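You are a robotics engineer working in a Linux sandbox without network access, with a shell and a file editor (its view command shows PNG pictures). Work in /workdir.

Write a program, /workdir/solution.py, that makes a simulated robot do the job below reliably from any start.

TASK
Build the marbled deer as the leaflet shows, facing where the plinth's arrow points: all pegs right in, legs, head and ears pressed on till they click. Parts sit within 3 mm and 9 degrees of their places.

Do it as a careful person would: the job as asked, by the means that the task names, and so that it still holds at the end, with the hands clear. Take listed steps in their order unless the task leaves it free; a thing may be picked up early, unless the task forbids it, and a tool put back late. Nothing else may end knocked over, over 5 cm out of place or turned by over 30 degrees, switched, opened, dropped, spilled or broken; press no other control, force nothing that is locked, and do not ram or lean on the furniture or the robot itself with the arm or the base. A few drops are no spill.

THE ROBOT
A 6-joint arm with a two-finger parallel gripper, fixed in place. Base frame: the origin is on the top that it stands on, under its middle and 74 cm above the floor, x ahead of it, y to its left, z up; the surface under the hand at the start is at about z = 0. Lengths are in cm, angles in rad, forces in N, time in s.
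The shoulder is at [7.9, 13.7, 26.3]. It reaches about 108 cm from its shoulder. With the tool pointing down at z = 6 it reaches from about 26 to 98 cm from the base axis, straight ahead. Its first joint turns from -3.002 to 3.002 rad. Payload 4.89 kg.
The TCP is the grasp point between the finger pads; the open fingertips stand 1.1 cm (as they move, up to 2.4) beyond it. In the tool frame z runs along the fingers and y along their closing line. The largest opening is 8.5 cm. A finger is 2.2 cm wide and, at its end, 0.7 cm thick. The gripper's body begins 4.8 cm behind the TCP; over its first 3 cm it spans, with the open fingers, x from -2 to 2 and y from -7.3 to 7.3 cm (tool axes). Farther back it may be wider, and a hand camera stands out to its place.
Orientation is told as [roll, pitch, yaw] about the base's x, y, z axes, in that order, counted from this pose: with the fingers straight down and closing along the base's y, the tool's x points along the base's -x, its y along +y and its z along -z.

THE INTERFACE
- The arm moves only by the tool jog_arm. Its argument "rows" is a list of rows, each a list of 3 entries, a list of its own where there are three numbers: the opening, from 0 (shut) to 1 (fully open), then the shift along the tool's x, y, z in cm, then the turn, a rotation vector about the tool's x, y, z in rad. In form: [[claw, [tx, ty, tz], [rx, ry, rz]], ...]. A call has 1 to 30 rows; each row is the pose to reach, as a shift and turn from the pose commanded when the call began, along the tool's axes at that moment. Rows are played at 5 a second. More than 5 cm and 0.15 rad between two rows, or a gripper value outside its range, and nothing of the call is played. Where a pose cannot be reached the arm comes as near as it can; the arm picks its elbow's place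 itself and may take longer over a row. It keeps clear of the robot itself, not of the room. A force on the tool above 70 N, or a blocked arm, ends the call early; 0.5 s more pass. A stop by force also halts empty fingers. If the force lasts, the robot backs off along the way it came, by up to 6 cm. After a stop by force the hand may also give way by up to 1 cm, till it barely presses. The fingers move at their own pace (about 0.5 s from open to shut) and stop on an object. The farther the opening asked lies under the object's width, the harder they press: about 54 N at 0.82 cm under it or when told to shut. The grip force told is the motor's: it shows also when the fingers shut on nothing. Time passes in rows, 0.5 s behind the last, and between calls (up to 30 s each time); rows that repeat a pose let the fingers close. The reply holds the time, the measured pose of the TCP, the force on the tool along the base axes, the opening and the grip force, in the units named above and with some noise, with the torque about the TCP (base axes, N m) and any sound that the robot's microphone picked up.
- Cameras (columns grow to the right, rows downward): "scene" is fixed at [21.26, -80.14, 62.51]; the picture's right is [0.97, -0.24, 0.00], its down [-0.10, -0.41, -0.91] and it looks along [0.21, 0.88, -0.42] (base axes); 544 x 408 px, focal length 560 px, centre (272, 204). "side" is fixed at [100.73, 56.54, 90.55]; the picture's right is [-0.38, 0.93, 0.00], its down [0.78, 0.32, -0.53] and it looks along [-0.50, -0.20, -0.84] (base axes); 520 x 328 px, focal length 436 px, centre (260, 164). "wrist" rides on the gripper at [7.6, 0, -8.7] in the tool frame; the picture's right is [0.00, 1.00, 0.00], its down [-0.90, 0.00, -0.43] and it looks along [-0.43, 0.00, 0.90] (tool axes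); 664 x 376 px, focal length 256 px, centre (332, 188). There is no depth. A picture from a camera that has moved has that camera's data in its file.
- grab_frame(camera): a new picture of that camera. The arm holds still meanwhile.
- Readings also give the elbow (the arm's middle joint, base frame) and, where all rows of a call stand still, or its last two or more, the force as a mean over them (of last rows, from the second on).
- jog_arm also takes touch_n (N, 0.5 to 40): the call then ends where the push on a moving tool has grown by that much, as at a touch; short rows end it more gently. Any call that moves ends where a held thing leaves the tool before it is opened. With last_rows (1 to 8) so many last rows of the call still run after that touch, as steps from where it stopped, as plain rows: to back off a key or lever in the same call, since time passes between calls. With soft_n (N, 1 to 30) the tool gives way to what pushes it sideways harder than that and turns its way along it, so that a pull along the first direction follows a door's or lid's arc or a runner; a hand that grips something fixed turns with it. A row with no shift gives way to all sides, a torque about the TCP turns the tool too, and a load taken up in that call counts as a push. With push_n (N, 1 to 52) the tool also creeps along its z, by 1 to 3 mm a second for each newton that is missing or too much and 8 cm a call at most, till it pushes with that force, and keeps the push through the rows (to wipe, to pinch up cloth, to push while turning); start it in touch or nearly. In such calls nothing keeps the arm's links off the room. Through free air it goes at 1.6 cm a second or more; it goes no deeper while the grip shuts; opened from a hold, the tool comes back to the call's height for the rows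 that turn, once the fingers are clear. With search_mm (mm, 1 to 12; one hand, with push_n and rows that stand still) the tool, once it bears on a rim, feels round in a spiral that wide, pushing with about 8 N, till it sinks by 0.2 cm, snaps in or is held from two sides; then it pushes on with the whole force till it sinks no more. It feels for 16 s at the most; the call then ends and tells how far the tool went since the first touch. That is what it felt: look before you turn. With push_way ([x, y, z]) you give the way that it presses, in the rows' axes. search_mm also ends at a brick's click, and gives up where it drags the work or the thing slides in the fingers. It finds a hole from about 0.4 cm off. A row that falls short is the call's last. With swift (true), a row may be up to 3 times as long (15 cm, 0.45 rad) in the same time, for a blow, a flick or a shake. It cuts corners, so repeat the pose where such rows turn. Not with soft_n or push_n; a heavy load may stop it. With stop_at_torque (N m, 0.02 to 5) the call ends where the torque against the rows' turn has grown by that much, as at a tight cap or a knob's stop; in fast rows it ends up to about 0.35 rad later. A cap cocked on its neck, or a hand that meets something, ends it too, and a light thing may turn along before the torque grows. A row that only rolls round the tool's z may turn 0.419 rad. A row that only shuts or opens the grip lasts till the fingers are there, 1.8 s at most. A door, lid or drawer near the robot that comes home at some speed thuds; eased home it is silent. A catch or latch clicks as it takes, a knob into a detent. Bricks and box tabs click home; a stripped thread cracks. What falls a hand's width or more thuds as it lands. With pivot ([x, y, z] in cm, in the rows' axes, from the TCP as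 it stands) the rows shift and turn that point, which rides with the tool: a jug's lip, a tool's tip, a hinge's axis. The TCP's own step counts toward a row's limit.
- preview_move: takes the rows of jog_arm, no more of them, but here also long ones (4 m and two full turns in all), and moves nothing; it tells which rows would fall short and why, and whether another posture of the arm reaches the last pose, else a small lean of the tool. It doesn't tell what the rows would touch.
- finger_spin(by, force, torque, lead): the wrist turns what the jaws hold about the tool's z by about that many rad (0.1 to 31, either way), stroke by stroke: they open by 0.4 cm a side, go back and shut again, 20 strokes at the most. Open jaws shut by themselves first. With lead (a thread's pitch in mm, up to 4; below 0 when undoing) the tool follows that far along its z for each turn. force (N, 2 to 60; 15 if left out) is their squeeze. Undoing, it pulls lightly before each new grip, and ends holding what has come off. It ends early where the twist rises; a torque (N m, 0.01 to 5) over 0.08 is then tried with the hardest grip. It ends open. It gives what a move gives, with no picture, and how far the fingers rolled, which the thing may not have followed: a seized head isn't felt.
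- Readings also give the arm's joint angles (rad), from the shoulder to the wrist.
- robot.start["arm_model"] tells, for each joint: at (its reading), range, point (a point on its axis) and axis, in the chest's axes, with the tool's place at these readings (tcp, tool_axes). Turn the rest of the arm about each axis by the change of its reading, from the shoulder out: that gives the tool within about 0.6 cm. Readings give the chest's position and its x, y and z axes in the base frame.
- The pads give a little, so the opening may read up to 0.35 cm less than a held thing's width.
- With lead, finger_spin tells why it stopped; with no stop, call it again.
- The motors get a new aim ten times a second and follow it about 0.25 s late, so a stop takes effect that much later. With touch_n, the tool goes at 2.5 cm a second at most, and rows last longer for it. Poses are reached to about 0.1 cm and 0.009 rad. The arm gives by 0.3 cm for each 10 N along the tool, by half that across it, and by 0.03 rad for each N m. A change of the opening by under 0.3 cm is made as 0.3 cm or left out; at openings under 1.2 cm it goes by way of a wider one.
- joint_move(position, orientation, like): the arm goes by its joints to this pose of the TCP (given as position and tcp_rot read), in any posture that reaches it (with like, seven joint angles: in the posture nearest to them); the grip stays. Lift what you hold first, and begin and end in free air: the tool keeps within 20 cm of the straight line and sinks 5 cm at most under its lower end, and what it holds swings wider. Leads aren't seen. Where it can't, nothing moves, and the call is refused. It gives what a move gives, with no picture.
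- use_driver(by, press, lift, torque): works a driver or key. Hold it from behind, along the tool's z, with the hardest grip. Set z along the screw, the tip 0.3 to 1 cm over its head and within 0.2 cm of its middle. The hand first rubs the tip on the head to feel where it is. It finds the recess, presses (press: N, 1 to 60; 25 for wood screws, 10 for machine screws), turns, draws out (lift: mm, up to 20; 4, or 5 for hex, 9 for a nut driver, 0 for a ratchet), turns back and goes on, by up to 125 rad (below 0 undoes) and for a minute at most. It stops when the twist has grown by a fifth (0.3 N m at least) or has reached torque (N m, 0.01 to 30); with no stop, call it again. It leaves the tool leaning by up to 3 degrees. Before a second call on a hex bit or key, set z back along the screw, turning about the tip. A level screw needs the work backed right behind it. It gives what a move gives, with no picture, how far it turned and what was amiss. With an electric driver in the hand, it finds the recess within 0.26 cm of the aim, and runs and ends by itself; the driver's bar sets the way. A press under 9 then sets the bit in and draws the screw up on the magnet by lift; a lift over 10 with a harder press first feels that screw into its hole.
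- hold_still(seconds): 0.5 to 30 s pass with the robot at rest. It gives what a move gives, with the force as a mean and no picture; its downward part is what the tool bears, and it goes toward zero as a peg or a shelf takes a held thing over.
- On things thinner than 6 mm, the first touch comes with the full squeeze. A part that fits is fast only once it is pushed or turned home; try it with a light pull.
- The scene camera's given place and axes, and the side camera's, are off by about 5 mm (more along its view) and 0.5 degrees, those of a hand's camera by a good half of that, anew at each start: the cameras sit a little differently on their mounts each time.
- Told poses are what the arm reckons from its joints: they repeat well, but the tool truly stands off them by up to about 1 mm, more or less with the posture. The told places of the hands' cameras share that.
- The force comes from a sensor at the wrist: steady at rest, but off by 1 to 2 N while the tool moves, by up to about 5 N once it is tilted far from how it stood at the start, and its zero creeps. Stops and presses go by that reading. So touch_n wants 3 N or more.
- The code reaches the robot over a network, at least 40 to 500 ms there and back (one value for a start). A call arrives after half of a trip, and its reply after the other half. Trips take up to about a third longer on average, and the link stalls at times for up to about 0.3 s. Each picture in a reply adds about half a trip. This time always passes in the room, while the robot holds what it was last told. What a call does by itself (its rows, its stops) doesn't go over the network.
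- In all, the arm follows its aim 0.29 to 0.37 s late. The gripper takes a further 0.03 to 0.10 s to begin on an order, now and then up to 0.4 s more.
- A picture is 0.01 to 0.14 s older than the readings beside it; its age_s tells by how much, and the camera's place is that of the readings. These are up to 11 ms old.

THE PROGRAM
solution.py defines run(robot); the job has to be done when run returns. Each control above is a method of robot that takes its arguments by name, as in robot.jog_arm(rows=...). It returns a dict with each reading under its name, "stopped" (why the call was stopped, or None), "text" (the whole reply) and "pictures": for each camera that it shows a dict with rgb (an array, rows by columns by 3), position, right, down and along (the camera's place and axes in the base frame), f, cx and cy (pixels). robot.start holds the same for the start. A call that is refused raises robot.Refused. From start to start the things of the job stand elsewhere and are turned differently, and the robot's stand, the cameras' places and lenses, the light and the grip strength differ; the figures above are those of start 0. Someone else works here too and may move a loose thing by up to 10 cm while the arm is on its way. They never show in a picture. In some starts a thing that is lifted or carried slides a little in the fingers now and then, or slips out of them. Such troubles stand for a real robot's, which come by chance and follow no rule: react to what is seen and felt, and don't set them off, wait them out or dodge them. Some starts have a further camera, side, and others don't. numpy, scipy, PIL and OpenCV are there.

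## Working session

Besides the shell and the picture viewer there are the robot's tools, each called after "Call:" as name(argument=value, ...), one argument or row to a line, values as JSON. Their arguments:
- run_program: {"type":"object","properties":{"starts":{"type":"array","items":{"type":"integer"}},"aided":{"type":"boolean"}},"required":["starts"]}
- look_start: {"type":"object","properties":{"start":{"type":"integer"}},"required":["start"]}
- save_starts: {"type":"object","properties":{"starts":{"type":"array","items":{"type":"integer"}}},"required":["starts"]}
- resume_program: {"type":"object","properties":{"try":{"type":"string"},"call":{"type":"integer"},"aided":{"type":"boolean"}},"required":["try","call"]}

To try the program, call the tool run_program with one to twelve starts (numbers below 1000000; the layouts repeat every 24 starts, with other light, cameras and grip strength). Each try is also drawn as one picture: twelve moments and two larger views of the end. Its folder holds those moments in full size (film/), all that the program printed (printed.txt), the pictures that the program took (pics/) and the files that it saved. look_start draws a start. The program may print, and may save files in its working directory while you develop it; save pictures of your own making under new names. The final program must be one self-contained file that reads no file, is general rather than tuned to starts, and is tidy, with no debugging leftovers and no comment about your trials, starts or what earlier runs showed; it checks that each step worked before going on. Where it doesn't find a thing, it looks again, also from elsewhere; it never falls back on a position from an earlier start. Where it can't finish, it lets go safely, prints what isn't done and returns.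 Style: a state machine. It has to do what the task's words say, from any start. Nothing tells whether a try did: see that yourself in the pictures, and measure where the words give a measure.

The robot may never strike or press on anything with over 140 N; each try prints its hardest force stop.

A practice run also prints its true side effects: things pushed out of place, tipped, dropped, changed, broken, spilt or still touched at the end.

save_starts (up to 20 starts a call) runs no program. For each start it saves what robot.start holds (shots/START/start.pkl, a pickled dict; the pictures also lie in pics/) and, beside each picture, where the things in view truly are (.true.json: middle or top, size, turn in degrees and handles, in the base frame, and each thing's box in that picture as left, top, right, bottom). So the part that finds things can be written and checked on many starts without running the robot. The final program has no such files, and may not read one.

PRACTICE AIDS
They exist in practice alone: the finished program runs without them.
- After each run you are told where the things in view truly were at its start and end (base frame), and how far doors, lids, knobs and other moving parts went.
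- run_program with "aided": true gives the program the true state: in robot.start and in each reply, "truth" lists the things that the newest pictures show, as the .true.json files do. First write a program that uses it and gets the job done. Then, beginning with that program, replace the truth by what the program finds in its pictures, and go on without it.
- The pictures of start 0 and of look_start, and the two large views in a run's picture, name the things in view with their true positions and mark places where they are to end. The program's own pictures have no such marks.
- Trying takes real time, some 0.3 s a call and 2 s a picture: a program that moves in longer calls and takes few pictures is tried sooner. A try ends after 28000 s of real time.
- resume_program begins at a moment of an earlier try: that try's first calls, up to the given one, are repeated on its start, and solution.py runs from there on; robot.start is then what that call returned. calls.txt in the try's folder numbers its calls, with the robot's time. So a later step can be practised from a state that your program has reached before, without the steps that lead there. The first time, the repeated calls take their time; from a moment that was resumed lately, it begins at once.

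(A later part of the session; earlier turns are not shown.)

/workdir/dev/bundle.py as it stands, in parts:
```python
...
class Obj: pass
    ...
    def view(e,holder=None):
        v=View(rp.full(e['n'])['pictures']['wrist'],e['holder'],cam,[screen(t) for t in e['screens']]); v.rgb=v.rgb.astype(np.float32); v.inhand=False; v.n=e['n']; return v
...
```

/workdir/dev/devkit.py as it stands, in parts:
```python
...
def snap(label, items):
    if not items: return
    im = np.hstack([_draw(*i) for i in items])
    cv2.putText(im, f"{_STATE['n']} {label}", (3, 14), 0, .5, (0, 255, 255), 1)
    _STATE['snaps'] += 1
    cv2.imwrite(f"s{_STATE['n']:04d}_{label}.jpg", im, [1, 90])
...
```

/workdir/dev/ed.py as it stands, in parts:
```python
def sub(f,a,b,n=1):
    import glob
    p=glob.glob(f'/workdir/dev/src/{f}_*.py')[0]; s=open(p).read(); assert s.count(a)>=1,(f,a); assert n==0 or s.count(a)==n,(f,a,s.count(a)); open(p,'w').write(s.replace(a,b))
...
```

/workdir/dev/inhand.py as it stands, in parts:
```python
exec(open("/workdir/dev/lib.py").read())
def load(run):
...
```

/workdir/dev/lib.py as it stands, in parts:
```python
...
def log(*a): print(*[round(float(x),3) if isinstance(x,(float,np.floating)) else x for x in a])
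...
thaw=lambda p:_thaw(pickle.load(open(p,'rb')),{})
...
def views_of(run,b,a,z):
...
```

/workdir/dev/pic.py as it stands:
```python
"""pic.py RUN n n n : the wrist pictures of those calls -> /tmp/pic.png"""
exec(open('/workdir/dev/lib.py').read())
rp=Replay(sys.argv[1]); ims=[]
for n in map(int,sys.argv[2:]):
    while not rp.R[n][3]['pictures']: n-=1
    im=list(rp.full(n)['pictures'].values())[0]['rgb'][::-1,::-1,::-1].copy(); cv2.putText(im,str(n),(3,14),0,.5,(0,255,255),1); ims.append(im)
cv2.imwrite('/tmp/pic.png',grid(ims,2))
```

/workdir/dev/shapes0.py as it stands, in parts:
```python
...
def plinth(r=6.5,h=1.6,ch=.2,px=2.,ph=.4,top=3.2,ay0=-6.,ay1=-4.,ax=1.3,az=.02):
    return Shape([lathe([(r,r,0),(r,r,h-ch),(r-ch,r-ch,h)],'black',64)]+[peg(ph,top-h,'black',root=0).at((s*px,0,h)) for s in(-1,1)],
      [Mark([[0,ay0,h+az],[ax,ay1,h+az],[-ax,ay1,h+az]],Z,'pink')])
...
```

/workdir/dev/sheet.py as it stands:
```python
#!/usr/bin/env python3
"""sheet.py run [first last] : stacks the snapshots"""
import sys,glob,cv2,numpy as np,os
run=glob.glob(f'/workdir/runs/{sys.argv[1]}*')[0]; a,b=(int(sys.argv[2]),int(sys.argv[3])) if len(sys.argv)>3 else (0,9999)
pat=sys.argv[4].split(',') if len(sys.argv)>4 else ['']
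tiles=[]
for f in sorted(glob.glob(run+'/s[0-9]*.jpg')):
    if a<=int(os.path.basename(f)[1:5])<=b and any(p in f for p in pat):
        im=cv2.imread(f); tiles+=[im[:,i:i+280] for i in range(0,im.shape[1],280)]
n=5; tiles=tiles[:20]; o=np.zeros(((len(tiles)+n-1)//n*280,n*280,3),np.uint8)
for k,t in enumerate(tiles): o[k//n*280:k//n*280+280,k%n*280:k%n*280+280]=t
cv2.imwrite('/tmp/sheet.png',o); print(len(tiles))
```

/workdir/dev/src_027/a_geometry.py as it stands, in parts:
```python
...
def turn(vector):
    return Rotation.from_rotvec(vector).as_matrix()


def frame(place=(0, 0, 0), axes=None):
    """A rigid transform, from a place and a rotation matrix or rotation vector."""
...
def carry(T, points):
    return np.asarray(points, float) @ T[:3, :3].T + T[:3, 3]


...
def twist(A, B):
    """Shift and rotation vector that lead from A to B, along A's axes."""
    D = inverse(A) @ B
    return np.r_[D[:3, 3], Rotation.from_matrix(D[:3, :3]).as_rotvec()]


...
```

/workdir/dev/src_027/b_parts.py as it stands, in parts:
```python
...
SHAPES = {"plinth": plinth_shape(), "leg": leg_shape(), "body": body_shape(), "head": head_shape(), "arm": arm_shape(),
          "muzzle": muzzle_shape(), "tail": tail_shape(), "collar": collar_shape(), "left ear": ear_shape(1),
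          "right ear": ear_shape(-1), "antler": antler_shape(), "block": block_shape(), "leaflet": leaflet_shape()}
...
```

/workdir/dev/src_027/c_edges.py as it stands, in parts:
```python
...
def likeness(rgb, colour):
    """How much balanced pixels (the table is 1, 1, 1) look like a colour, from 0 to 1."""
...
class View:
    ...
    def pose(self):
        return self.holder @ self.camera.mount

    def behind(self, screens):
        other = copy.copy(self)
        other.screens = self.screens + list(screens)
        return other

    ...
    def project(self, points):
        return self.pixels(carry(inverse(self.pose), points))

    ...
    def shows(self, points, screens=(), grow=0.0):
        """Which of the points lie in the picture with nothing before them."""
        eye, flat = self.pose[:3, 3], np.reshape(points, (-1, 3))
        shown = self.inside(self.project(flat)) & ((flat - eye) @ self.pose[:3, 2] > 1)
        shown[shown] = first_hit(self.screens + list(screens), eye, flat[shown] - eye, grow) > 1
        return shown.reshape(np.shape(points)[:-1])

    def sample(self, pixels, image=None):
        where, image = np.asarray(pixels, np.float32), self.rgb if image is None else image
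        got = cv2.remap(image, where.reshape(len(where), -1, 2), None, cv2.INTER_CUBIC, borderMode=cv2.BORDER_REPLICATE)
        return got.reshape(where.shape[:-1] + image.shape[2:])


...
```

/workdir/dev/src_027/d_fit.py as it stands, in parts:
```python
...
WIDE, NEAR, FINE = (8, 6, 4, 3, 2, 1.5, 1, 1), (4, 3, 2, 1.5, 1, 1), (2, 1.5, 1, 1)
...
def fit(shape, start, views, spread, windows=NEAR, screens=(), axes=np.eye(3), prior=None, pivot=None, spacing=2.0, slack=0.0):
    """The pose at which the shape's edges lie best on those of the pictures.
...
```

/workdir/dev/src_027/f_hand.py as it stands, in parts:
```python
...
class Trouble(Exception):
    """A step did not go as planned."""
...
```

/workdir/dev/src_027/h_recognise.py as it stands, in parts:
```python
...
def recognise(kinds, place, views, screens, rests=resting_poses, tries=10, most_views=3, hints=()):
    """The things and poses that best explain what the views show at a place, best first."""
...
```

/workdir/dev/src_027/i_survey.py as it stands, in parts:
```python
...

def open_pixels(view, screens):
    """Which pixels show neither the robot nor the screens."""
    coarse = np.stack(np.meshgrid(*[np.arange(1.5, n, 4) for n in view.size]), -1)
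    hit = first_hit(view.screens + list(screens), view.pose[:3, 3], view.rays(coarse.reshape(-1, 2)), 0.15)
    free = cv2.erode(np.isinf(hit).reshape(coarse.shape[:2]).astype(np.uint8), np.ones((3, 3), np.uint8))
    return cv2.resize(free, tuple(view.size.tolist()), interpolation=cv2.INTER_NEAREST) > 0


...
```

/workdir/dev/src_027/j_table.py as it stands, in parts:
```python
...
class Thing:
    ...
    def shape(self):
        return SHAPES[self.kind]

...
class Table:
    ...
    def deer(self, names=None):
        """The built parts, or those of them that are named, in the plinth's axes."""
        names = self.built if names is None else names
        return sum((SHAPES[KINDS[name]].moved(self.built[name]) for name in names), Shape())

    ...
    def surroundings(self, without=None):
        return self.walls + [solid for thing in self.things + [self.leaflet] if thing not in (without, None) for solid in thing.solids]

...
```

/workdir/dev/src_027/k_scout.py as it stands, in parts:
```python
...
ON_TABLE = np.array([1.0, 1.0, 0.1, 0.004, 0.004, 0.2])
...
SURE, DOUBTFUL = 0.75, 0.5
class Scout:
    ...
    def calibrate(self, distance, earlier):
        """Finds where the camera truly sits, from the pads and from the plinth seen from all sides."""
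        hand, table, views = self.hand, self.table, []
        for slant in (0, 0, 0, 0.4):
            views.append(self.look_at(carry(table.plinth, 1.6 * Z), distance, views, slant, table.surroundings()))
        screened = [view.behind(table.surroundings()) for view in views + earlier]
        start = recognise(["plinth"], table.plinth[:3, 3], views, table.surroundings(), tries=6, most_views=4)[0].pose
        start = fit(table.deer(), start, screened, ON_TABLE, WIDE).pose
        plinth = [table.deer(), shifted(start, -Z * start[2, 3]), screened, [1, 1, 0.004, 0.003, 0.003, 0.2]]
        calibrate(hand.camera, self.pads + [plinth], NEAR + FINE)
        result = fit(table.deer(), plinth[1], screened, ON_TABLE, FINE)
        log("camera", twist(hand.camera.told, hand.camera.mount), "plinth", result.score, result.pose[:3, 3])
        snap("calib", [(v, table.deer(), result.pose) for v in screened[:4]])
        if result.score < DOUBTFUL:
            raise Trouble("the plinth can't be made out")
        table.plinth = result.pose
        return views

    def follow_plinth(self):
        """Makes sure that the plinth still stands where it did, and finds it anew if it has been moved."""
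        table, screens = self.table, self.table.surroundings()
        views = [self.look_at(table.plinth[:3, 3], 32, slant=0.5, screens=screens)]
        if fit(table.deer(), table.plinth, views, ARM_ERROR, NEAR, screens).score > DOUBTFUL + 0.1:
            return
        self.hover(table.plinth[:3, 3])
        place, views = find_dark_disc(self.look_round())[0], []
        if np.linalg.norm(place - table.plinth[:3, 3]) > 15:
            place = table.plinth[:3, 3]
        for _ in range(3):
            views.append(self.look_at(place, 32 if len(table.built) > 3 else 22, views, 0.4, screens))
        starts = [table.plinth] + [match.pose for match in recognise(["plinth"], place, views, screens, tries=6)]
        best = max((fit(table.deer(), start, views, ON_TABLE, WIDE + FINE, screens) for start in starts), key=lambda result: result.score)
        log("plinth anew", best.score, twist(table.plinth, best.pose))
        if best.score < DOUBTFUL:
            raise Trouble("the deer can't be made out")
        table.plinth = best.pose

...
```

```bash
cd /workdir; cat > /tmp/eg2.py <<'E'
import re,collections
rows=[]
for l in open('/tmp/eg.txt'):
    v=re.findall(r'-?\d+\.?\d*',l.split('=>')[0])
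    w=float(v[4]); line=list(map(float,v[5:8])); al=list(map(float,v[8:11]))
    rows.append((round(w,2),abs(al[1]),float(v[3]),float(v[11]),'XXXX' in l,l.split()[1]))
by=collections.defaultdict(list)
for r in rows: by[(r[0], 'flat' if r[1]>.75 else 'side')].append(r)
for k,v in sorted(by.items()): print(k,len(v),'fail',sum(r[4] for r in v),' '.join('%.1f/%.1f%s'%(r[2],r[3],'X' if r[4] else '') for r in sorted(v,key=lambda r:r[2])))
E
python3 /tmp/eg2.py; python3 dev/sheet.py 028_start134 528 582 pregrasp,inhand; cp /tmp/sheet.png /tmp/a.png; python3 dev/sheet.py 028_start137 489 660 inhand; cp /tmp/sheet.png /tmp/b.png; python3 -c "
import cv2,numpy as np
cv2.imwrite('/tmp/sheet.png',np.vstack([cv2.imread('/tmp/a.png'),cv2.imread('/tmp/b.png')]))"; cat dev/eargrips.py | head -30
```

```text
(0.72, 'flat') 3 fail 0 5.7/0.2 6.0/0.2 10.0/0.8
(1.22, 'side') 3 fail 1 0.1/0.1 0.2/0.1X 0.5/0.1
(2.06, 'flat') 36 fail 7 1.7/0.1 1.7/0.1 1.7/0.1 1.7/0.1 1.7/0.1 1.7/0.1 2.2/0.1 2.2/0.1 2.2/0.1 2.2/0.1 2.2/0.1 2.6/0.1 2.8/0.1 3.6/0.3 4.3/0.4 4.3/0.1 4.6/0.1 5.1/0.5 5.1/0.1 5.3/0.1X 5.3/0.1 5.6/0.6 5.6/0.6 5.7/0.6X 5.8/0.6 5.8/0.6 5.8/0.1X 5.8/0.6 5.8/0.6X 6.0/0.2X 6.1/0.2X 6.4/0.2 7.5/0.6 7.9/0.6 8.1/0.6 8.3/0.6X
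(2.06, 'side') 1 fail 0 6.6/0.9
(2.1, 'flat') 30 fail 5 1.2/0.1 1.5/0.1X 1.6/0.1 2.7/0.1 3.2/0.5 3.3/0.1 3.8/0.1 4.7/0.1X 5.3/0.8 5.3/0.8 5.4/0.0 5.4/0.1 5.6/0.6X 5.9/0.6 6.3/0.1X 6.3/0.3 6.4/0.8 6.4/0.8 6.4/0.8 6.4/0.8 6.4/0.8 6.4/0.8 6.4/0.8 6.4/0.8 6.5/0.8 6.7/0.8 7.0/0.6 7.4/0.6 7.4/0.6X 7.6/0.2
(2.1, 'side') 10 fail 0 3.8/0.9 4.8/0.9 4.8/0.9 5.4/0.9 5.4/0.9 5.4/0.9 5.4/0.9 5.6/0.9 6.5/1.0 8.0/0.9
(2.11, 'flat') 4 fail 1 3.0/0.2X 3.0/0.2 3.5/0.2 4.6/0.3
(5.17, 'flat') 12 fail 2 4.5/0.0 4.5/0.0 4.9/0.0 5.0/0.1 5.3/0.2X 5.6/0.0 5.7/0.1X 5.9/0.0 6.1/0.1 7.0/0.0 8.2/0.0 10.7/0.3
(5.17, 'side') 1 fail 0 5.1/0.0
(5.18, 'flat') 1 fail 1 5.3/0.0X
3
9
import sys,glob,re
for run in sys.argv[2:]:
  for d in sorted(glob.glob(f'/workdir/runs/{run}*')):
    cur=None; name=''; rows=[]
    for l in open(d+'/log.txt'):
        n,t=l.strip().split(' ',1) if ' ' in l.strip() else ('','')
        if t.startswith('====='): name=' '.join(t.split()[1:-1])
        if sys.argv[1] not in name: continue
        if t.startswith('inspect'): up=re.search(r'\[.*?\]',t)[0]
        if t.startswith('grasp'): cur=[d[-9:],n,name[:1],re.sub(r'\s+',' ',up+t[5:]).replace('width','w')]; rows.append(cur)
        if t.startswith('gripped') and cur: cur.append('G'+t.split()[1])
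        if t.startswith('SLID') and cur: cur.append('slid')
        if t.startswith('TROUBLE') and cur: cur.append('!'+t.split()[1]+':'+' '.join(t.split()[3:6])); cur=None
        if t.startswith('CHECK') and cur: cur.append('OK'); cur=None
    for r in rows: print(*r)
```

View /tmp/sheet.png

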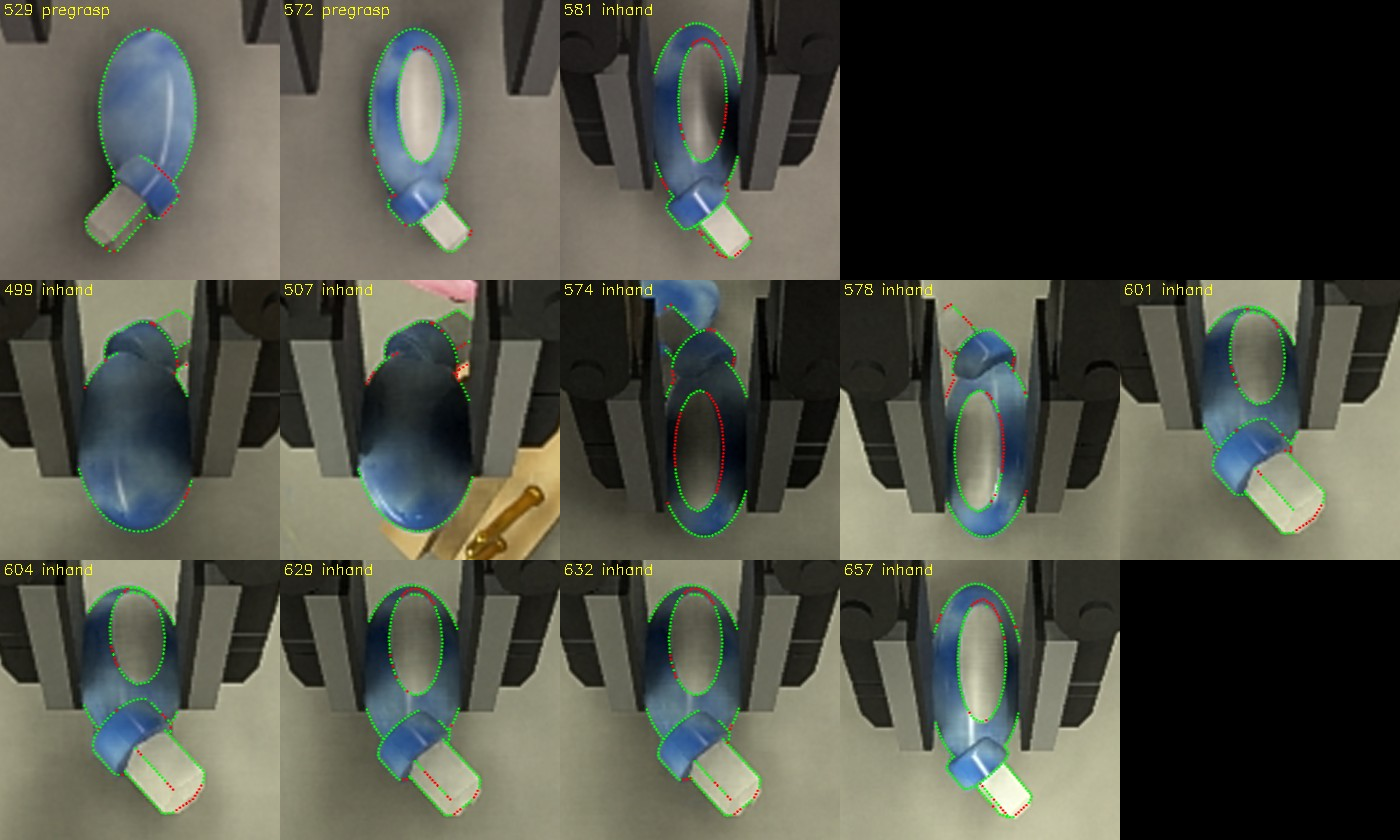

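```bash
cd /workdir; r() { awk -v a=$2 -v b=$3 '{n=substr($1,2,length($1)-2)+0} n>=a && n<=b' runs/$1/${4:-log.txt} | cut -c1-${5:-170}; }; for x in "028_start137 493 508" "028_start137 652 659" "028_start135 556 560" "028_start139 506 511" "026_start129 546 562"; do echo $x; r $x calls.log 200 | sed -e 's/M=\[[^]]*\]//' -e 's/jog_arm//' | cut -c1-140; done; r 028_start137 497 508;  r 028_start137 655 659
```

```text
028_start137 493 508
[493] t=1095.1  16 {'touch_n': 6} p=[64.23, -58.83, 2.73] F=[-0.8, -0.2, -0.1]  w=3.25 g=0.1  
[494] t=1097.5  7 {'touch_n': 3} p=[64.22, -58.83, 2.52] F=[-0.7, -0.4, 1.9]  w=3.25 g=0.1  
[495] t=1098.5  1  p=[64.22, -58.83, 2.52] F=[-1.1, -0.7, 0.3]  w=3.25 g=0.0  
[496] t=1101.1  7  p=[64.22, -58.86, 2.61] F=[-1.6, 0.54, 1.39]  w=1.99 g=42.8  
[497] t=1102.4  2  p=[64.22, -58.86, 2.61] F=[-1.05, 0.58, 1.77]  w=1.99 g=42.9  
[498] t=1104.5  6  p=[64.22, -58.8, 5.51] F=[-0.9, 0.5, -1.2]  w=1.99 g=42.5  
[501] t=1111.6  25  p=[52.19, -50.62, 21.22] F=[-1.7, 0.7, -0.6]  w=1.99 g=42.4  
[502] t=1116.3  19  p=[43.74, -45.14, 25.11] F=[-2.2, 2.0, -0.5]  w=1.99 g=42.9  
[503] t=1119.4  11  p=[39.5, -42.0, 25.22] F=[-2.6, 2.2, -0.4]  w=1.99 g=42.3  
[504] t=1121.4  4  p=[36.21, -44.17, 24.37] F=[-1.6, 3.0, -0.3]  w=1.99 g=42.7  
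[506] t=1123.9  5  p=[40.48, -39.92, 26.19] F=[-2.5, 2.7, -0.2]  w=1.99 g=43.0  
[508] t=1125.4  3  p=[40.38, -40.12, 26.1] F=[-2.7, 2.8, -0.1]  w=1.01 g=0.0 stopped in row 1: the held thing left the tool; the commande ['
028_start137 652 659
[652] t=1472.9  8 {'touch_n': 3} p=[18.83, -58.47, 2.62] F=[-0.6, 1.6, -0.2]  w=3.33 g=0.1 stopped in row 8: the force on the tool changed b
[653] t=1474.0  1  p=[18.8, -58.46, 2.73] F=[-0.4, 1.2, -1.0]  w=3.33 g=0.0  
[654] t=1476.6  7  p=[18.8, -58.45, 2.73] F=[0.09, 0.81, -0.8]  w=1.99 g=37.9  
[655] t=1477.9  2  p=[18.8, -58.45, 2.73] F=[0.08, 0.78, -0.68]  w=1.99 g=37.9  
[656] t=1480.0  6  p=[18.8, -58.41, 5.74] F=[-0.8, 1.9, -1.7]  w=1.99 g=37.2  
[659] t=1484.0  24  p=[23.12, -57.05, 19.76] F=[0.5, -0.5, -1.8]  w=0.95 g=0.1 stopped in row 10: the held thing left the tool; the command 
028_start135 556 560
[556] t=1268.2  15 {'touch_n': 6} p=[31.48, 33.87, 2.9] F=[2.3, 0.3, 0.0]  w=3.2 g=0.0  
[557] t=1270.5  9 {'touch_n': 3} p=[31.53, 33.86, 2.6] F=[2.5, 0.2, 0.7]  w=3.2 g=0.2 stopped in row 9: the force on the tool changed by as 
[558] t=1271.5  1  p=[31.53, 33.87, 2.68] F=[2.3, 0.6, 0.1]  w=3.2 g=0.1  
[559] t=1273.5  7  p=[31.52, 33.87, 2.67] F=[2.35, 0.14, 0.61]  w=1.2 g=0.1 stopped in row 6: the held thing left the tool; the commande 
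[560] t=1275.4  2  p=[31.52, 33.87, 2.68] F=[1.9, -0.26, 1.12]  w=1.12 g=0.7  
028_start139 506 511
[506] t=1080.6  15 {'touch_n': 6} p=[72.1, 1.97, 2.57] F=[-0.2, -0.6, 0.8]  w=6.44 g=0.1  
[507] t=1083.3  11 {'touch_n': 3} p=[72.08, 1.96, 2.14] F=[0.3, -0.2, 1.2]  w=6.44 g=0.0 stopped in row 10: the force on the tool changed by
[508] t=1084.3  1  p=[72.1, 1.95, 2.43] F=[0.3, 0.0, -0.4]  w=6.44 g=0.1  
[509] t=1086.9  7  p=[72.1, 1.95, 2.44] F=[0.32, 0.12, -0.39]  w=5.16 g=47.9  
[510] t=1088.1  2  p=[72.1, 1.95, 2.44] F=[0.26, 0.16, -0.36]  w=5.16 g=48.0  
[511] t=1089.3  6  p=[72.08, 1.97, 3.9] F=[-0.6, -0.5, -0.1]  w=4.04 g=0.0 stopped in row 4: the held thing left the tool; the commande 
026_start129 546 562
[546] t=1212.5  14 {'touch_n': 6} p=[9.33, 91.31, 2.89] F=[-0.3, 1.0, -0.2]  w=3.21 g=0.0  
[547] t=1215.7  11 {'touch_n': 3} p=[9.28, 91.33, 2.37] F=[-0.6, 0.1, 1.9]  w=3.21 g=0.0  
[548] t=1216.8  1  p=[9.29, 91.36, 2.55] F=[-0.1, 0.6, -0.5]  w=3.21 g=0.0  
[549] t=1219.0  7  p=[9.29, 91.36, 2.56] F=[-0.18, 0.36, -0.68]  w=1.95 g=44.6  
[550] t=1220.3  2  p=[9.29, 91.36, 2.56] F=[-0.18, 0.32, -0.65]  w=1.95 g=44.2  
[551] t=1222.6  7  p=[9.27, 91.34, 5.59] F=[-0.8, 0.5, -0.7]  w=1.95 g=44.6  
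[554] t=1230.0  29  p=[23.86, 60.79, 23.97] F=[-0.6, 0.1, -3.7]  w=1.95 g=45.1  
[555] t=1231.2  14  p=[24.78, 58.35, 24.62] F=[0.0, 0.2, -4.2]  w=1.05 g=0.0 stopped in row 3: the held thing left the tool; the commande ['
[556] t=1233.3  6  p=[24.8, 58.33, 24.61] F=[-0.14, 0.4, -4.23]  w=2.85 g=0.0  
[557] t=1234.6  2  p=[24.8, 58.33, 24.61] F=[-0.11, 0.43, -4.23]  w=2.85 g=0.0  
[558] t=1236.9  7  p=[26.5, 60.7, 26.23] F=[-0.3, 0.1, -4.1]  w=2.85 g=0.1  ['out of reach, approached as far as the arm can: row 7 (row 7: 
[559] t=1238.0  1  p=[26.49, 60.7, 26.21] F=[-0.4, 0.2, -3.9]  w=2.85 g=0.0  ['out of reach, approached as far as the arm can: row 1 (row 1:
[560] t=1239.2  1  p=[26.54, 60.71, 26.26] F=[-0.3, -0.3, -3.9]  w=2.85 g=0.1  ['out of reach, approached as far as the arm can: row 1 (row 
[561] t=1240.3  1  p=[26.62, 60.76, 26.34] F=[-0.2, -0.2, -4.0]  w=2.85 g=0.1  ['out of reach, approached as far as the arm can: row 1 (row 
[562] t=1241.4  1  p=[26.61, 60.75, 26.33] F=[-0.7, 0.1, -3.6]  w=2.85 g=0.0  ['out of reach, approached as far as the arm can: row 1 (row 1
[497] gripped -0.068
[499] in hand 0.942 0.975 0.031 [-0.02  0.01 -0.02 -0.   -0.01  0.02] [-0.04  0.01 -0.01 -0.01 -0.01  0.02]
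[507] in hand 0.856 0.869 0.016 [-0.02  0.02 -0.02  0.   -0.01  0.02] [-0.04  0.02 -0.02 -0.01 -0.01  0.03]
[507] deer 0.913 315.0 [ 0.015  0.008 -0.027  0.     0.003 -0.001]
[508]    ! stopped in row 1: the held thing left the tool; the commanded pose is now the me ['heard: thud']
[508] TROUBLE aim the part slipped out of the fingers
[655] gripped -0.068
[657] in hand 0.927 0.952 0.021 [ 0.07  0.03  0.06 -0.02  0.   -0.  ] [ 0.07  0.03  0.09 -0.02 -0.01 -0.  ]
[659]    ! stopped in row 10: the held thing left the tool; the commanded pose is now the m ['heard: thud']
[659] TROUBLE aim the part slipped out of the fingers
```

```bash
cd /workdir; r() { awk -v a=$2 -v b=$3 '{n=substr($1,2,length($1)-2)+0} n>=a && n<=b' runs/$1/${4:-log.txt} | cut -c1-${5:-170}; }; r 028_start140 804 900; r 028_start140 835 851 calls.log 220 | sed -e 's/jog_arm//'; grep -n "plinth anew" runs/028_start140/log.txt; r 028_start140 1104 1400 | grep -E "CHECK|poke|END|TROUBLE"; python3 dev/sheet.py 028_start140 810 865 inhand,seat,check
```

```text
[804] CHECK left ear 0.964 124.0 [-0.02  -0.034 -0.071  0.003  0.007 -0.015] deer 0.826
[804] ===== right ear  1999
[810] inspect right ear 0.899 [ 0.07 -0.06  1.    1.91] [('right ear', 0.33, 0.6)]
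[810]    next to block 0.976 533.0 [-0.    0.01 -0.   -0.    0.    0.  ]
[810]    next to antler 0.832 397.0 [ 0.01  0.04  0.03  0.   -0.    0.01]
[813] grasp 0.2 width 1.222 line [0. 1. 0.] along [-0.2  0.  -1. ] lean 0.125
[814] before grip 0.931 58.0 [ 0.074 -0.002 -0.005]
[818] gripped -0.052
[820] in hand 0.443 0.773 0.275 [ 0.01  0.01  0.01  0.   -0.    0.02] [-0.04  0.01  0.37  0.02  0.17  0.08]
[820] SLID
[827] in hand 0.925 0.953 0.009 [-0.    0.01 -0.   -0.   -0.    0.03] [-0.02  0.02  0.01 -0.   -0.02  0.04]
[827] deer 0.849 893.0 [ 0.011 -0.011 -0.015 -0.    -0.003 -0.002]
[831] in hand 0.768 0.79 0.021 [-0.01  0.01 -0.   -0.    0.    0.01] [-0.01  0.01 -0.01 -0.01 -0.    0.01]
[831] deer 0.853 1286.0 [ 0.006 -0.017 -0.011 -0.    -0.003 -0.001]
[835] touch 4 0.498 [-0.806 -0.283  0.617]
[838] touch 7 0.48 [-0.815 -0.757  1.002]
[841] touch 10 0.448 [-0.852 -0.685  0.952]
[844] touch 13 0.377 [-1.318  0.305  1.317]
[846] push 20 -0.806
[847] push 30 -2.212
[848] push 38 -2.396
[849] push 45 -3.717
[850] push 52 -9.249
[857] CHECK right ear 0.146 86.0 [ 0.147 -0.304  1.679 -0.06  -0.192 -0.081] deer 0.239
[860] CHECK right ear 0.01 165.0 [-0.047  0.025 -0.023 -0.001 -0.    -0.011] deer 0.244
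[863] CHECK right ear 0.01 254.0 [-0.071  0.076  0.001  0.008  0.003  0.001] deer 0.251
[863] TROUBLE check the right ear is not in its place
[889] plinth anew 0.723 [-0.151  0.934  0.047  0.002 -0.006 -0.164]
[835] t=1742.0  3  p=[22.87, 60.85, 24.37] F=[0.43, -0.67, 1.12] M=[0.11, 0.02, 0.0] w=1.17 g=46.1  
[836] t=1743.0  1  p=[22.87, 60.85, 24.37] F=[0.3, -0.5, 1.0] M=[0.08, 0.04, 0.01] w=1.17 g=45.8  
[837] t=1745.3  10 {'touch_n': 7} p=[22.94, 60.9, 24.32] F=[0.2, -0.7, 1.9] M=[0.11, 0.05, 0.0] w=1.17 g=46.0 stopped in row 8: the force on the tool changed by as much a 
[838] t=1746.7  3  p=[22.86, 60.74, 24.35] F=[0.42, -0.2, 1.51] M=[0.1, -0.04, -0.01] w=1.17 g=45.9  
[839] t=1747.7  1  p=[22.86, 60.74, 24.35] F=[0.5, 0.1, 1.4] M=[0.05, -0.02, 0.0] w=1.17 g=46.1  
[840] t=1750.0  9 {'touch_n': 10} p=[22.96, 60.88, 24.32] F=[-0.3, -0.7, 2.0] M=[0.1, 0.04, 0.0] w=1.17 g=46.0 stopped in row 8: the force on the tool changed by as much a 
[841] t=1751.4  3  p=[22.88, 60.84, 24.32] F=[0.46, -0.27, 1.46] M=[0.07, -0.02, -0.01] w=1.17 g=45.5  
[842] t=1752.3  1  p=[22.88, 60.84, 24.32] F=[0.7, 0.0, 1.5] M=[0.03, -0.01, -0.01] w=1.17 g=45.7  
[843] t=1755.1  9 {'touch_n': 13} p=[22.97, 60.92, 24.25] F=[1.1, -1.1, 2.2] M=[0.18, 0.01, 0.0] w=1.17 g=45.7 stopped in row 9: the force on the tool changed by as much a 
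[844] t=1756.5  3  p=[22.96, 60.91, 24.25] F=[0.95, -1.25, 1.82] M=[0.19, 0.02, 0.01] w=1.17 g=45.5  
[845] t=1757.5  1  p=[22.96, 60.91, 24.25] F=[0.9, -1.3, 1.6] M=[0.19, 0.03, 0.01] w=1.17 g=45.8  
[846] t=1760.9  13 {'push_n': 20, 'push_way': [0.0, -0.03, 1.0]} p=[23.15, 60.92, 23.07] F=[5.44, -1.0, 13.31] M=[0.13, 0.01, 0.0] w=1.17 g=45.9  
[847] t=1764.3  13 {'push_n': 30, 'push_way': [-0.0, -0.03, 1.0]} p=[23.55, 61.07, 21.67] F=[10.94, -0.64, 22.22] M=[-0.08, 0.33, 0.06] w=1.17 g=46.1  
[848] t=1767.7  13 {'push_n': 38, 'push_way': [-0.0, -0.02, 1.0]} p=[23.79, 61.18, 21.49] F=[16.54, -0.24, 36.6] M=[-0.04, 0.36, 0.05] w=1.17 g=45.9  
[849] t=1771.1  13 {'push_n': 45, 'push_way': [-0.0, -0.01, 1.0]} p=[23.9, 61.21, 20.17] F=[19.34, -0.13, 39.32] M=[0.1, 0.49, 0.0] w=1.17 g=45.9  
[850] t=1774.5  13 {'push_n': 52, 'push_way': [-0.0, -0.01, 1.0]} p=[23.47, 60.94, 14.63] F=[17.24, 1.22, 26.1] M=[0.05, 0.32, 0.03] w=1.28 g=43.6  
[851] t=1778.1  6  p=[23.69, 60.96, 14.65] F=[3.51, 0.2, -0.07] M=[0.08, 0.16, 0.02] w=2.05 g=0.2  
283:[889] plinth anew 0.723 [-0.151  0.934  0.047  0.002 -0.006 -0.164]
[1104] CHECK right antler 0.859 211.0 [ 0.018  0.003 -0.05  -0.003 -0.003 -0.013] deer 0.794
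[1186] CHECK muzzle 0.979 150.0 [-0.044  0.038 -0.104  0.015 -0.004 -0.018] deer 0.851
[1205] CHECK left arm 0.966 216.0 [ 0.185  0.227 -0.251  0.009  0.103  0.022] deer 0.828
[1210] poked -0.242 [-1.6, -0.8, 0.0]
[1215] CHECK left arm 0.967 163.0 [ 0.177  0.064 -0.316 -0.001  0.073  0.062] deer 0.775
[1219] CHECK left arm 0.87 271.0 [ 0.179  0.111 -0.227 -0.007  0.076  0.015] deer 0.793
[1222] CHECK left arm 0.909 377.0 [ 0.159  0.148 -0.229 -0.003  0.084  0.01 ] deer 0.817
[1228] poked 0.004 [-1.0, -0.9, -0.9]
[1233] CHECK left arm 0.972 164.0 [ 0.056  0.101 -0.26   0.001  0.055  0.052] deer 0.78
[1237] CHECK left arm 0.957 268.0 [ 0.02   0.112 -0.202 -0.006  0.072  0.015] deer 0.81
[1240] CHECK left arm 0.929 370.0 [ 0.008  0.149 -0.204 -0.004  0.068  0.017] deer 0.812
[1259] CHECK left arm 0.951 203.0 [-0.042  0.244 -0.195  0.011  0.082  0.047] deer 0.83
[1259] CHECK right arm 0.946 200.0 [ 0.071 -0.049 -0.197  0.009  0.096 -0.029] deer 0.871
[1266] poked 0.037 [1.9, 0.0, -0.6]
[1273] CHECK right arm 0.93 167.0 [ 0.032 -0.108 -0.165  0.006  0.067 -0.084] deer 0.84
[1276] CHECK right arm 0.923 270.0 [ 0.008 -0.12  -0.151  0.005  0.067 -0.087] deer 0.823
[1292] CHECK left arm 0.953 207.0 [ 0.032  0.224 -0.171  0.005  0.078  0.052] deer 0.872
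[1297] poked 0.153 [-3.0, -0.5, 0.6]
[1302] CHECK left arm 0.949 153.0 [-0.087  0.139 -0.192 -0.014  0.068  0.061] deer 0.836
[1321] END 2891 {'left leg': 1, 'right leg': 1, 'left arm': 1, 'tail': 1, 'right ear': 2} []
11
```

View /tmp/sheet.png

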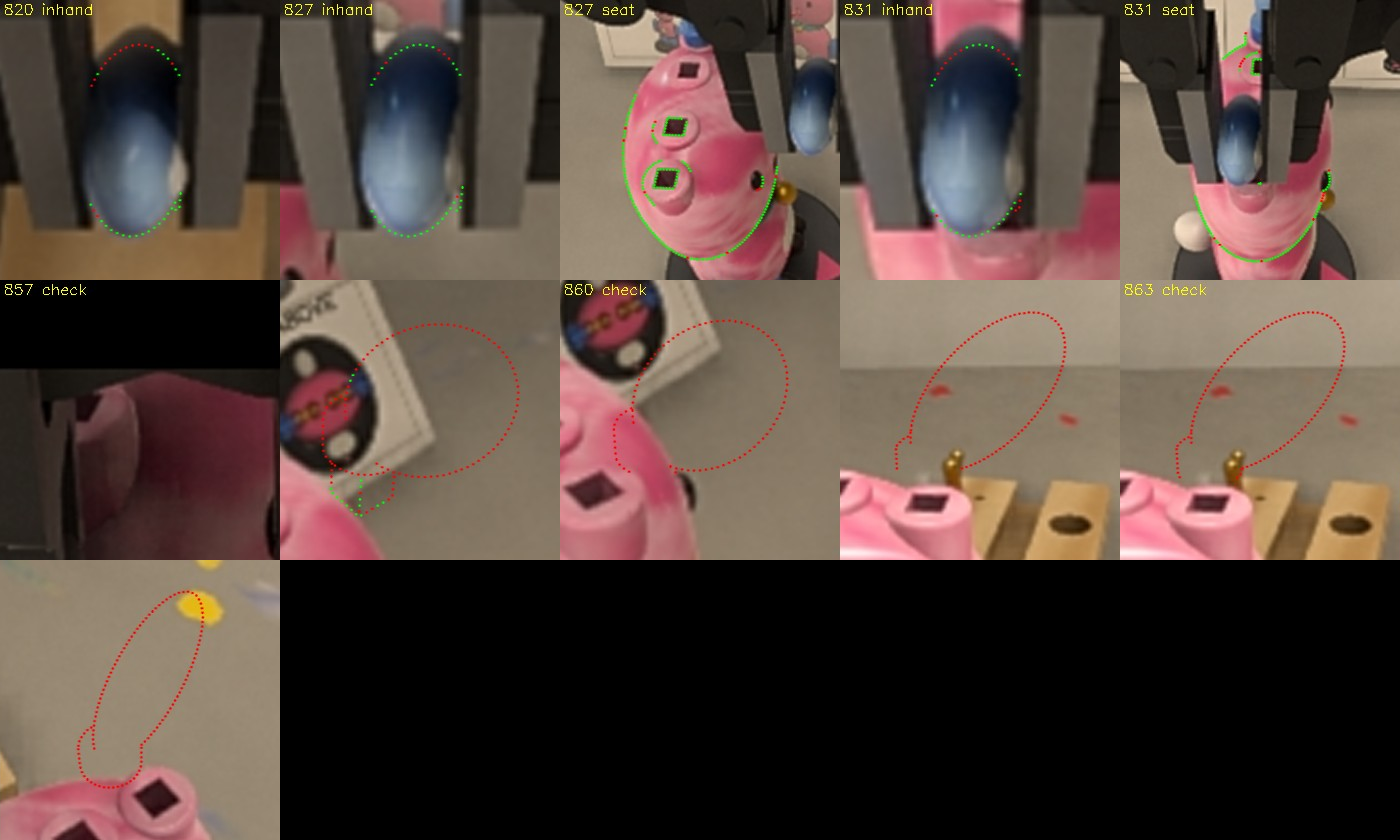

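```bash
cd /workdir; r() { awk -v a=$2 -v b=$3 '{n=substr($1,2,length($1)-2)+0} n>=a && n<=b' runs/$1/${4:-log.txt} | cut -c1-${5:-170}; }; r 028_start143 448 585; r 028_start143 459 462 calls.log 220;  r 028_start143 489 492 calls.log 220; python3 dev/pic.py 028_start143 458 488; python3 dev/sheet.py 028_start143 449 520 inspect,pregrasp;  python3 -c "
import cv2,numpy as np
a,b=cv2.imread('/tmp/sheet.png'),cv2.imread('/tmp/pic.png'); b=np.pad(b,((0,0),(0,a.shape[1]-b.shape[1]),(0,0)))
cv2.imwrite('/tmp/sheet.png',np.vstack([a[:560],b]))"
```

```text
[448] CHECK left arm 0.892 190.0 [-0.057  0.016 -0.079 -0.     0.054  0.002] deer 0.872
[448] ===== right arm  1264
[455] inspect arm 0.861 [ 0.29  0.96 -0.03  1.25] [('arm', 0.65, -0.0)]
[455]    next to block 0.98 522.0 [-0.02  0.04 -0.03 -0.   -0.   -0.  ]
[455] stopover inf 12.133 [-0.03  0.08  1.    0.06]
[458] grasp 7.0 width 2.324 line [-1. -0. -0.] along [ 0.  -0.9 -0.5] lean 0.622
[459] before grip 0.956 116.0 [-0.019  0.004  0.061]
[462] met something 0 [ 0.024  0.065 -0.832 -0.002  0.002  0.003]
[462] TROUBLE pick the fingers met something on their way round the arm
[486] inspect arm 0.923 [ 0.27  0.96 -0.04  1.26] [('arm', 0.65, -0.0)]
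[486]    next to block 0.982 371.0 [-0.01  0.03 -0.02 -0.    0.   -0.  ]
[486] stopover inf 15.403 [-0.03  0.08  1.    0.06]
[488] grasp 10.3 width 2.324 line [-1. -0. -0.] along [ 0.  -0.9 -0.5] lean 0.619
[489] before grip 0.943 116.0 [-0.004 -0.003  0.078]
[492] met something 0 [-0.039 -0.026 -0.824 -0.001  0.002  0.001]
[492] TROUBLE pick the fingers met something on their way round the arm
[515] inspect arm 0.831 [ 0.29  0.96 -0.02  1.23] [('arm', 0.42, 0.4)]
[515]    next to block 0.984 367.0 [ 0.02 -0.01  0.02  0.    0.   -0.  ]
[515] stopover inf 15.335 [0.86 0.44 0.26 1.61]
[517] grasp 5.8 width 5.276 line [-0. -0. -1.] along [-0.2 -1.   0. ] lean 0.126
[518] before grip 0.897 134.0 [-0.014 -0.     0.017]
[522] touched down -0.047
[525] gripped 0.004
[527] in hand 0.921 0.941 0.029 [-0.04 -0.03 -0.02 -0.02  0.   -0.01] [-0.07 -0.04  0.01 -0.03 -0.05 -0.02]
[531] in hand 0.934 0.945 0.007 [-0.04 -0.03 -0.04 -0.01  0.   -0.  ] [-0.05 -0.03 -0.04 -0.01 -0.   -0.  ]
[543] inspect arm 0.868 [ 0.29  0.96 -0.03  1.28] [('arm', 0.7, -0.0)]
[543] stopover inf 10.552 [0. 0. 1. 0.]
[545] grasp 6.0 width 2.354 line [-0.9  0.3  0. ] along [-0.3 -0.7 -0.6] lean 0.734
[546] before grip 0.899 112.0 [ 0.012 -0.014  0.077]
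[550] touched down 0.134
[553] gripped -0.184
[555] in hand 0.918 0.968 0.04 [-0.04 -0.02 -0.02 -0.01  0.02 -0.03] [-0.03 -0.03 -0.01 -0.01  0.05 -0.04]
[559] in hand 0.852 0.875 0.035 [ 0.   -0.01  0.   -0.    0.01 -0.02] [ 0.02 -0.01  0.01 -0.01  0.04 -0.03]
[571] inspect arm 0.857 [ 0.  0.  1. -0.] [('arm', 0.58, 1.0)]
[575] grasp 0.2 width 2.624 line [-0. -1. -0.] along [ 0.  0. -1.] lean 0.002
[576] before grip 0.949 120.0 [-0.015 -0.021 -0.004]
[580] gripped -0.144
[582] in hand 0.95 0.993 0.026 [-0.04 -0.   -0.03  0.   -0.01  0.01] [-0.13 -0.    0.06  0.    0.01  0.01]
[460] t=1015.1 jog_arm 1  p=[32.94, 87.94, 6.22] F=[0.0, 0.2, 1.7] M=[-0.15, -0.11, -0.01] w=3.57 g=0.1  
[461] t=1016.1 jog_arm 1  p=[33.1, 87.91, 6.2] F=[0.2, -0.5, 1.4] M=[-0.07, -0.06, -0.04] w=3.57 g=0.0  
[462] t=1019.9 jog_arm 16 {'touch_n': 6} p=[31.48, 88.86, 3.96] F=[0.1, -0.6, 1.4] M=[-0.04, -0.08, -0.05] w=3.57 g=0.0 stopped in row 15: the force on the tool changed by as much  
[490] t=1064.4 jog_arm 1  p=[33.11, 88.08, 6.23] F=[0.0, -1.1, 1.1] M=[0.03, -0.06, -0.1] w=3.53 g=0.1  
[491] t=1065.4 jog_arm 1  p=[33.06, 88.21, 6.27] F=[-0.4, -0.4, 1.7] M=[-0.07, -0.16, -0.06] w=3.53 g=0.1  
[492] t=1069.1 jog_arm 15 {'touch_n': 6} p=[31.47, 89.13, 3.99] F=[0.3, -0.2, 2.6] M=[-0.07, -0.07, -0.02] w=3.53 g=0.1 stopped in row 15: the force on the tool changed by as much  
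9
```

View /tmp/sheet.png

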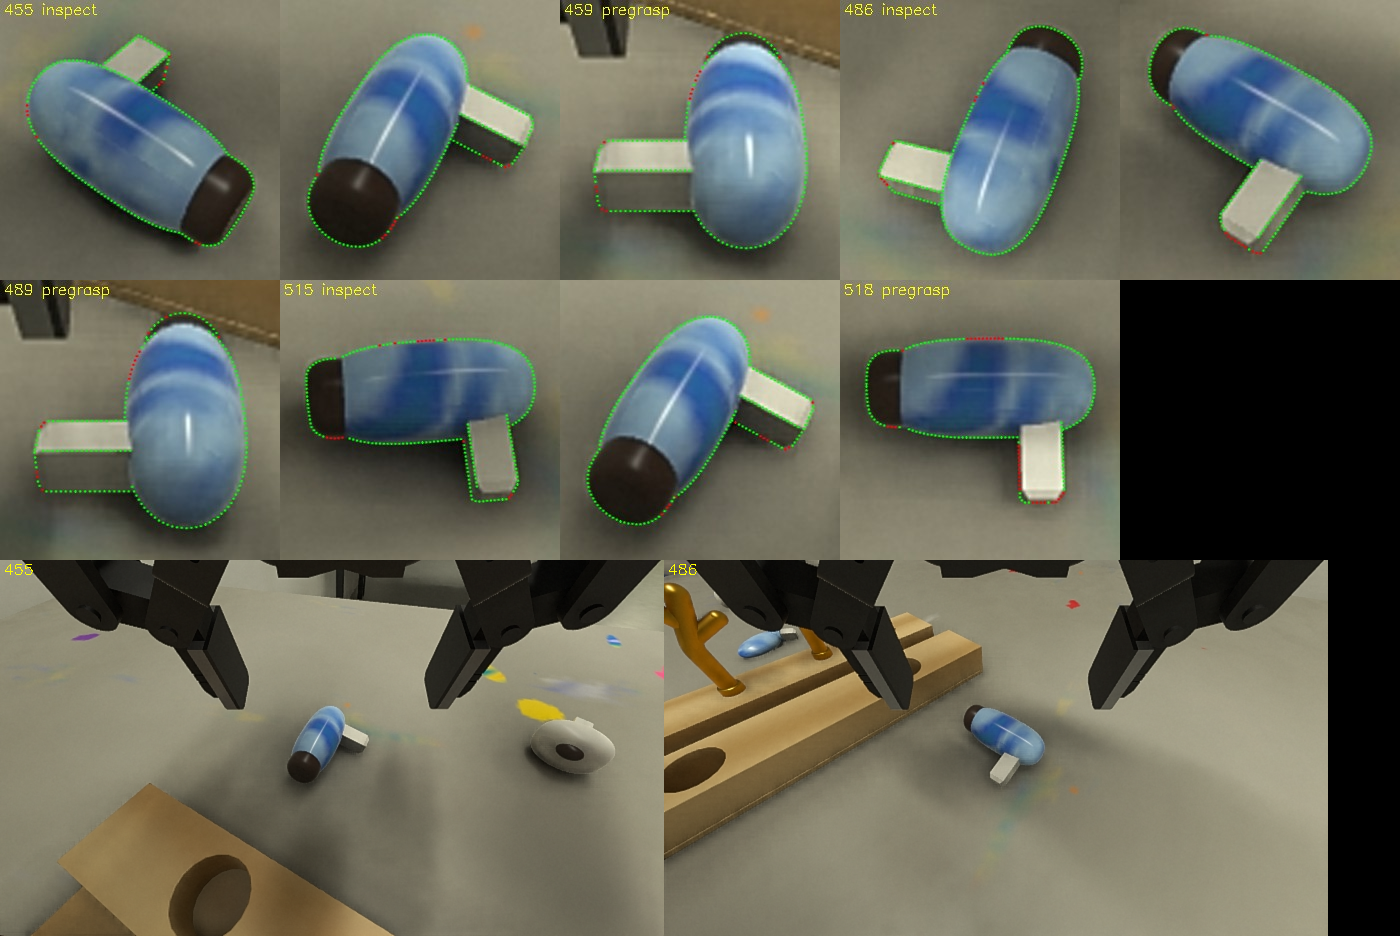

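```bash
cd /workdir; cp -r dev/src dev/src_028; sed -n 296,312p dev/src/l_builder.py; cat dev/ed.py; cat > /tmp/e1.py <<'E'
from ed import *
sub('i','''def open_pixels(''','''def along_arrow(plinth, views):
    """The plinth's pose, turned so that its arrow lies where the views show it, and the share of them that do."""
    arrow = SHAPES["plinth"].marks[0].points
    poses = [plinth @ frame(axes=Z * angle) for angle in np.radians(np.arange(0, 360, 3))]
    points = np.array([carry(pose, 0.7 * arrow + 0.3 * arrow.mean(0)) for pose in poses])
    shown = np.array([view.shows(points) for view in views])
    pink = np.array([likeness(view.sample(view.project(points)), "pink") for view in views])
    votes = (pink * shown).sum((0, 2)) / np.maximum(shown.sum((0, 2)), len(arrow))
    return poses[votes.argmax()], votes.max()


def open_pixels(''')
sub('k','''        start = fit(table.deer(), start, screened, ON_TABLE, WIDE).pose
''','''        start, arrow = along_arrow(fit(table.deer(), start, screened, ON_TABLE, WIDE).pose, screened)
        start = fit(table.deer(), start, screened, ON_TABLE, WIDE).pose
''')
sub('k','''"plinth", result.score, result.pose[:3, 3])
        snap("calib"''','''"plinth", result.score, result.pose[:3, 3], "arrow", arrow)
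        snap("calib"''')
sub('k','''        if result.score < DOUBTFUL:
            raise Trouble("the plinth can't be made out")''','''        if min(result.score, arrow) < DOUBTFUL:
            raise Trouble("the plinth and its arrow can't be made out")''')
sub('k','''        starts = [table.plinth] + [match.pose for match in recognise(["plinth"], place, views, screens, tries=6)]
''','''        places = [table.plinth[:3, 3]] + [match.pose[:3, 3] for match in recognise(["plinth"], place, views, screens, tries=6)[:2]]
        starts = [frame(place, turn(Z * angle) @ table.plinth[:3, :3]) for place in places for angle in (0, -0.3, 0.3, -0.6, 0.6, -0.9, 0.9)]
''')
E
PYTHONPATH=dev python3 /tmp/e1.py; cat > /tmp/t.py <<'E'
exec(open('/workdir/dev/lib.py').read())
for d in sorted(glob.glob('/workdir/runs/02[5-8]_*')):
    run=os.path.basename(d); ks=sorted(glob.glob(d+'/k*.pkl'))
    if not ks: continue
    b=thaw(ks[0]); n=int(os.path.basename(ks[0])[1:5])
    ns=[int(l[1:l.index(']')]) for l in open(d+'/log.txt') if '] camera' in l]
    out=[]
    for k,m in enumerate(ns[:2]):
        V=views_of(run,b,m-16,m)[-4:]
        if k: V=[v.behind(b.table.surroundings()) for v in V]
        T,vote=along_arrow(b.table.plinth,V); T2=b.table.plinth@frame(axes=Z*np.pi)
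        out.append('%5.0f %.2f'%(np.degrees(twist(b.table.plinth,T)[5]),vote))
    print(run,*out)
E
OMP_NUM_THREADS=1 python3 /tmp/t.py
```

```text
    def finish(self):
        """Leaves the hand empty, open and clear."""
        if self.held is not None and self.hand.holds:
            with contextlib.suppress(Trouble):
                self.lay_aside()
        if self.grasp is not None:
            self.let_go()
        self.rise(38)

    # ------------------------------------------------------------ holding a part

    def needs_moving(self, part, step):
        """Whether a part would be hard to pick up at its step, and harder than it is now."""
        table, options = self.table, grasps(part.kind)
        if part.at_ease or self.grips[step.name] + self.troubles[step.name] >= MOST_EARLY_GRIPS:
            return False
        then = (own_costs(options) + pick_costs(options, part.lying, table.foreseen(step, part))).min()
def sub(f,a,b,n=1):
    import glob
    p=glob.glob(f'/workdir/dev/src/{f}_*.py')[0]; s=open(p).read(); assert s.count(a)>=1,(f,a); assert n==0 or s.count(a)==n,(f,a,s.count(a)); open(p,'w').write(s.replace(a,b))
def swap(f,name,new):
    """replaces a def (or method) by name"""
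    import glob,re
    p=glob.glob(f'/workdir/dev/src/{f}_*.py')[0]; L=open(p).read().split('\n')
    i=[k for k,l in enumerate(L) if re.match(rf'\s*def {name}\(',l)]; assert len(i)==1,(name,i); i=i[0]
    ind=len(L[i])-len(L[i].lstrip()); j=i+1
    while j<len(L) and (not L[j].strip() or len(L[j])-len(L[j].lstrip())>ind): j+=1
    while not L[j-1].strip(): j-=1
    L[i:j]=new.strip('\n').split('\n') if new.strip() else []; open(p,'w').write('\n'.join(L))
025_start120     0 1.00     0 1.00
025_start121     0 1.00     0 1.00
025_start125     0 1.00     0 1.00
025_start126     0 1.00     0 1.00
026_start122     0 1.00     0 1.00
026_start123     0 0.00     0 0.25
026_start124     0 1.00     0 1.00
026_start128     0 1.00     0 1.00
026_start129     0 1.00     0 1.00
026_start130     0 1.00     0 1.00
026_start131     0 1.00     0 1.00
026_start132     0 1.00     0 1.00
027_start122     0 1.00     0 1.00
027_start127     0 1.00     0 1.00
027_start130     0 1.00     0 1.00
027_start132     0 1.00     0 1.00
028_start134     0 1.00     0 1.00
028_start135     0 1.00     0 1.00
028_start136     0 1.00     0 1.00
028_start137     0 1.00     0 1.00
028_start138     0 1.00     0 1.00
028_start139     0 1.00     0 1.00
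028_start140     0 1.00     0 1.00
028_start141     0 1.00     0 1.00
028_start142     0 1.00     0 1.00
028_start143   177 1.00   177 1.00
```

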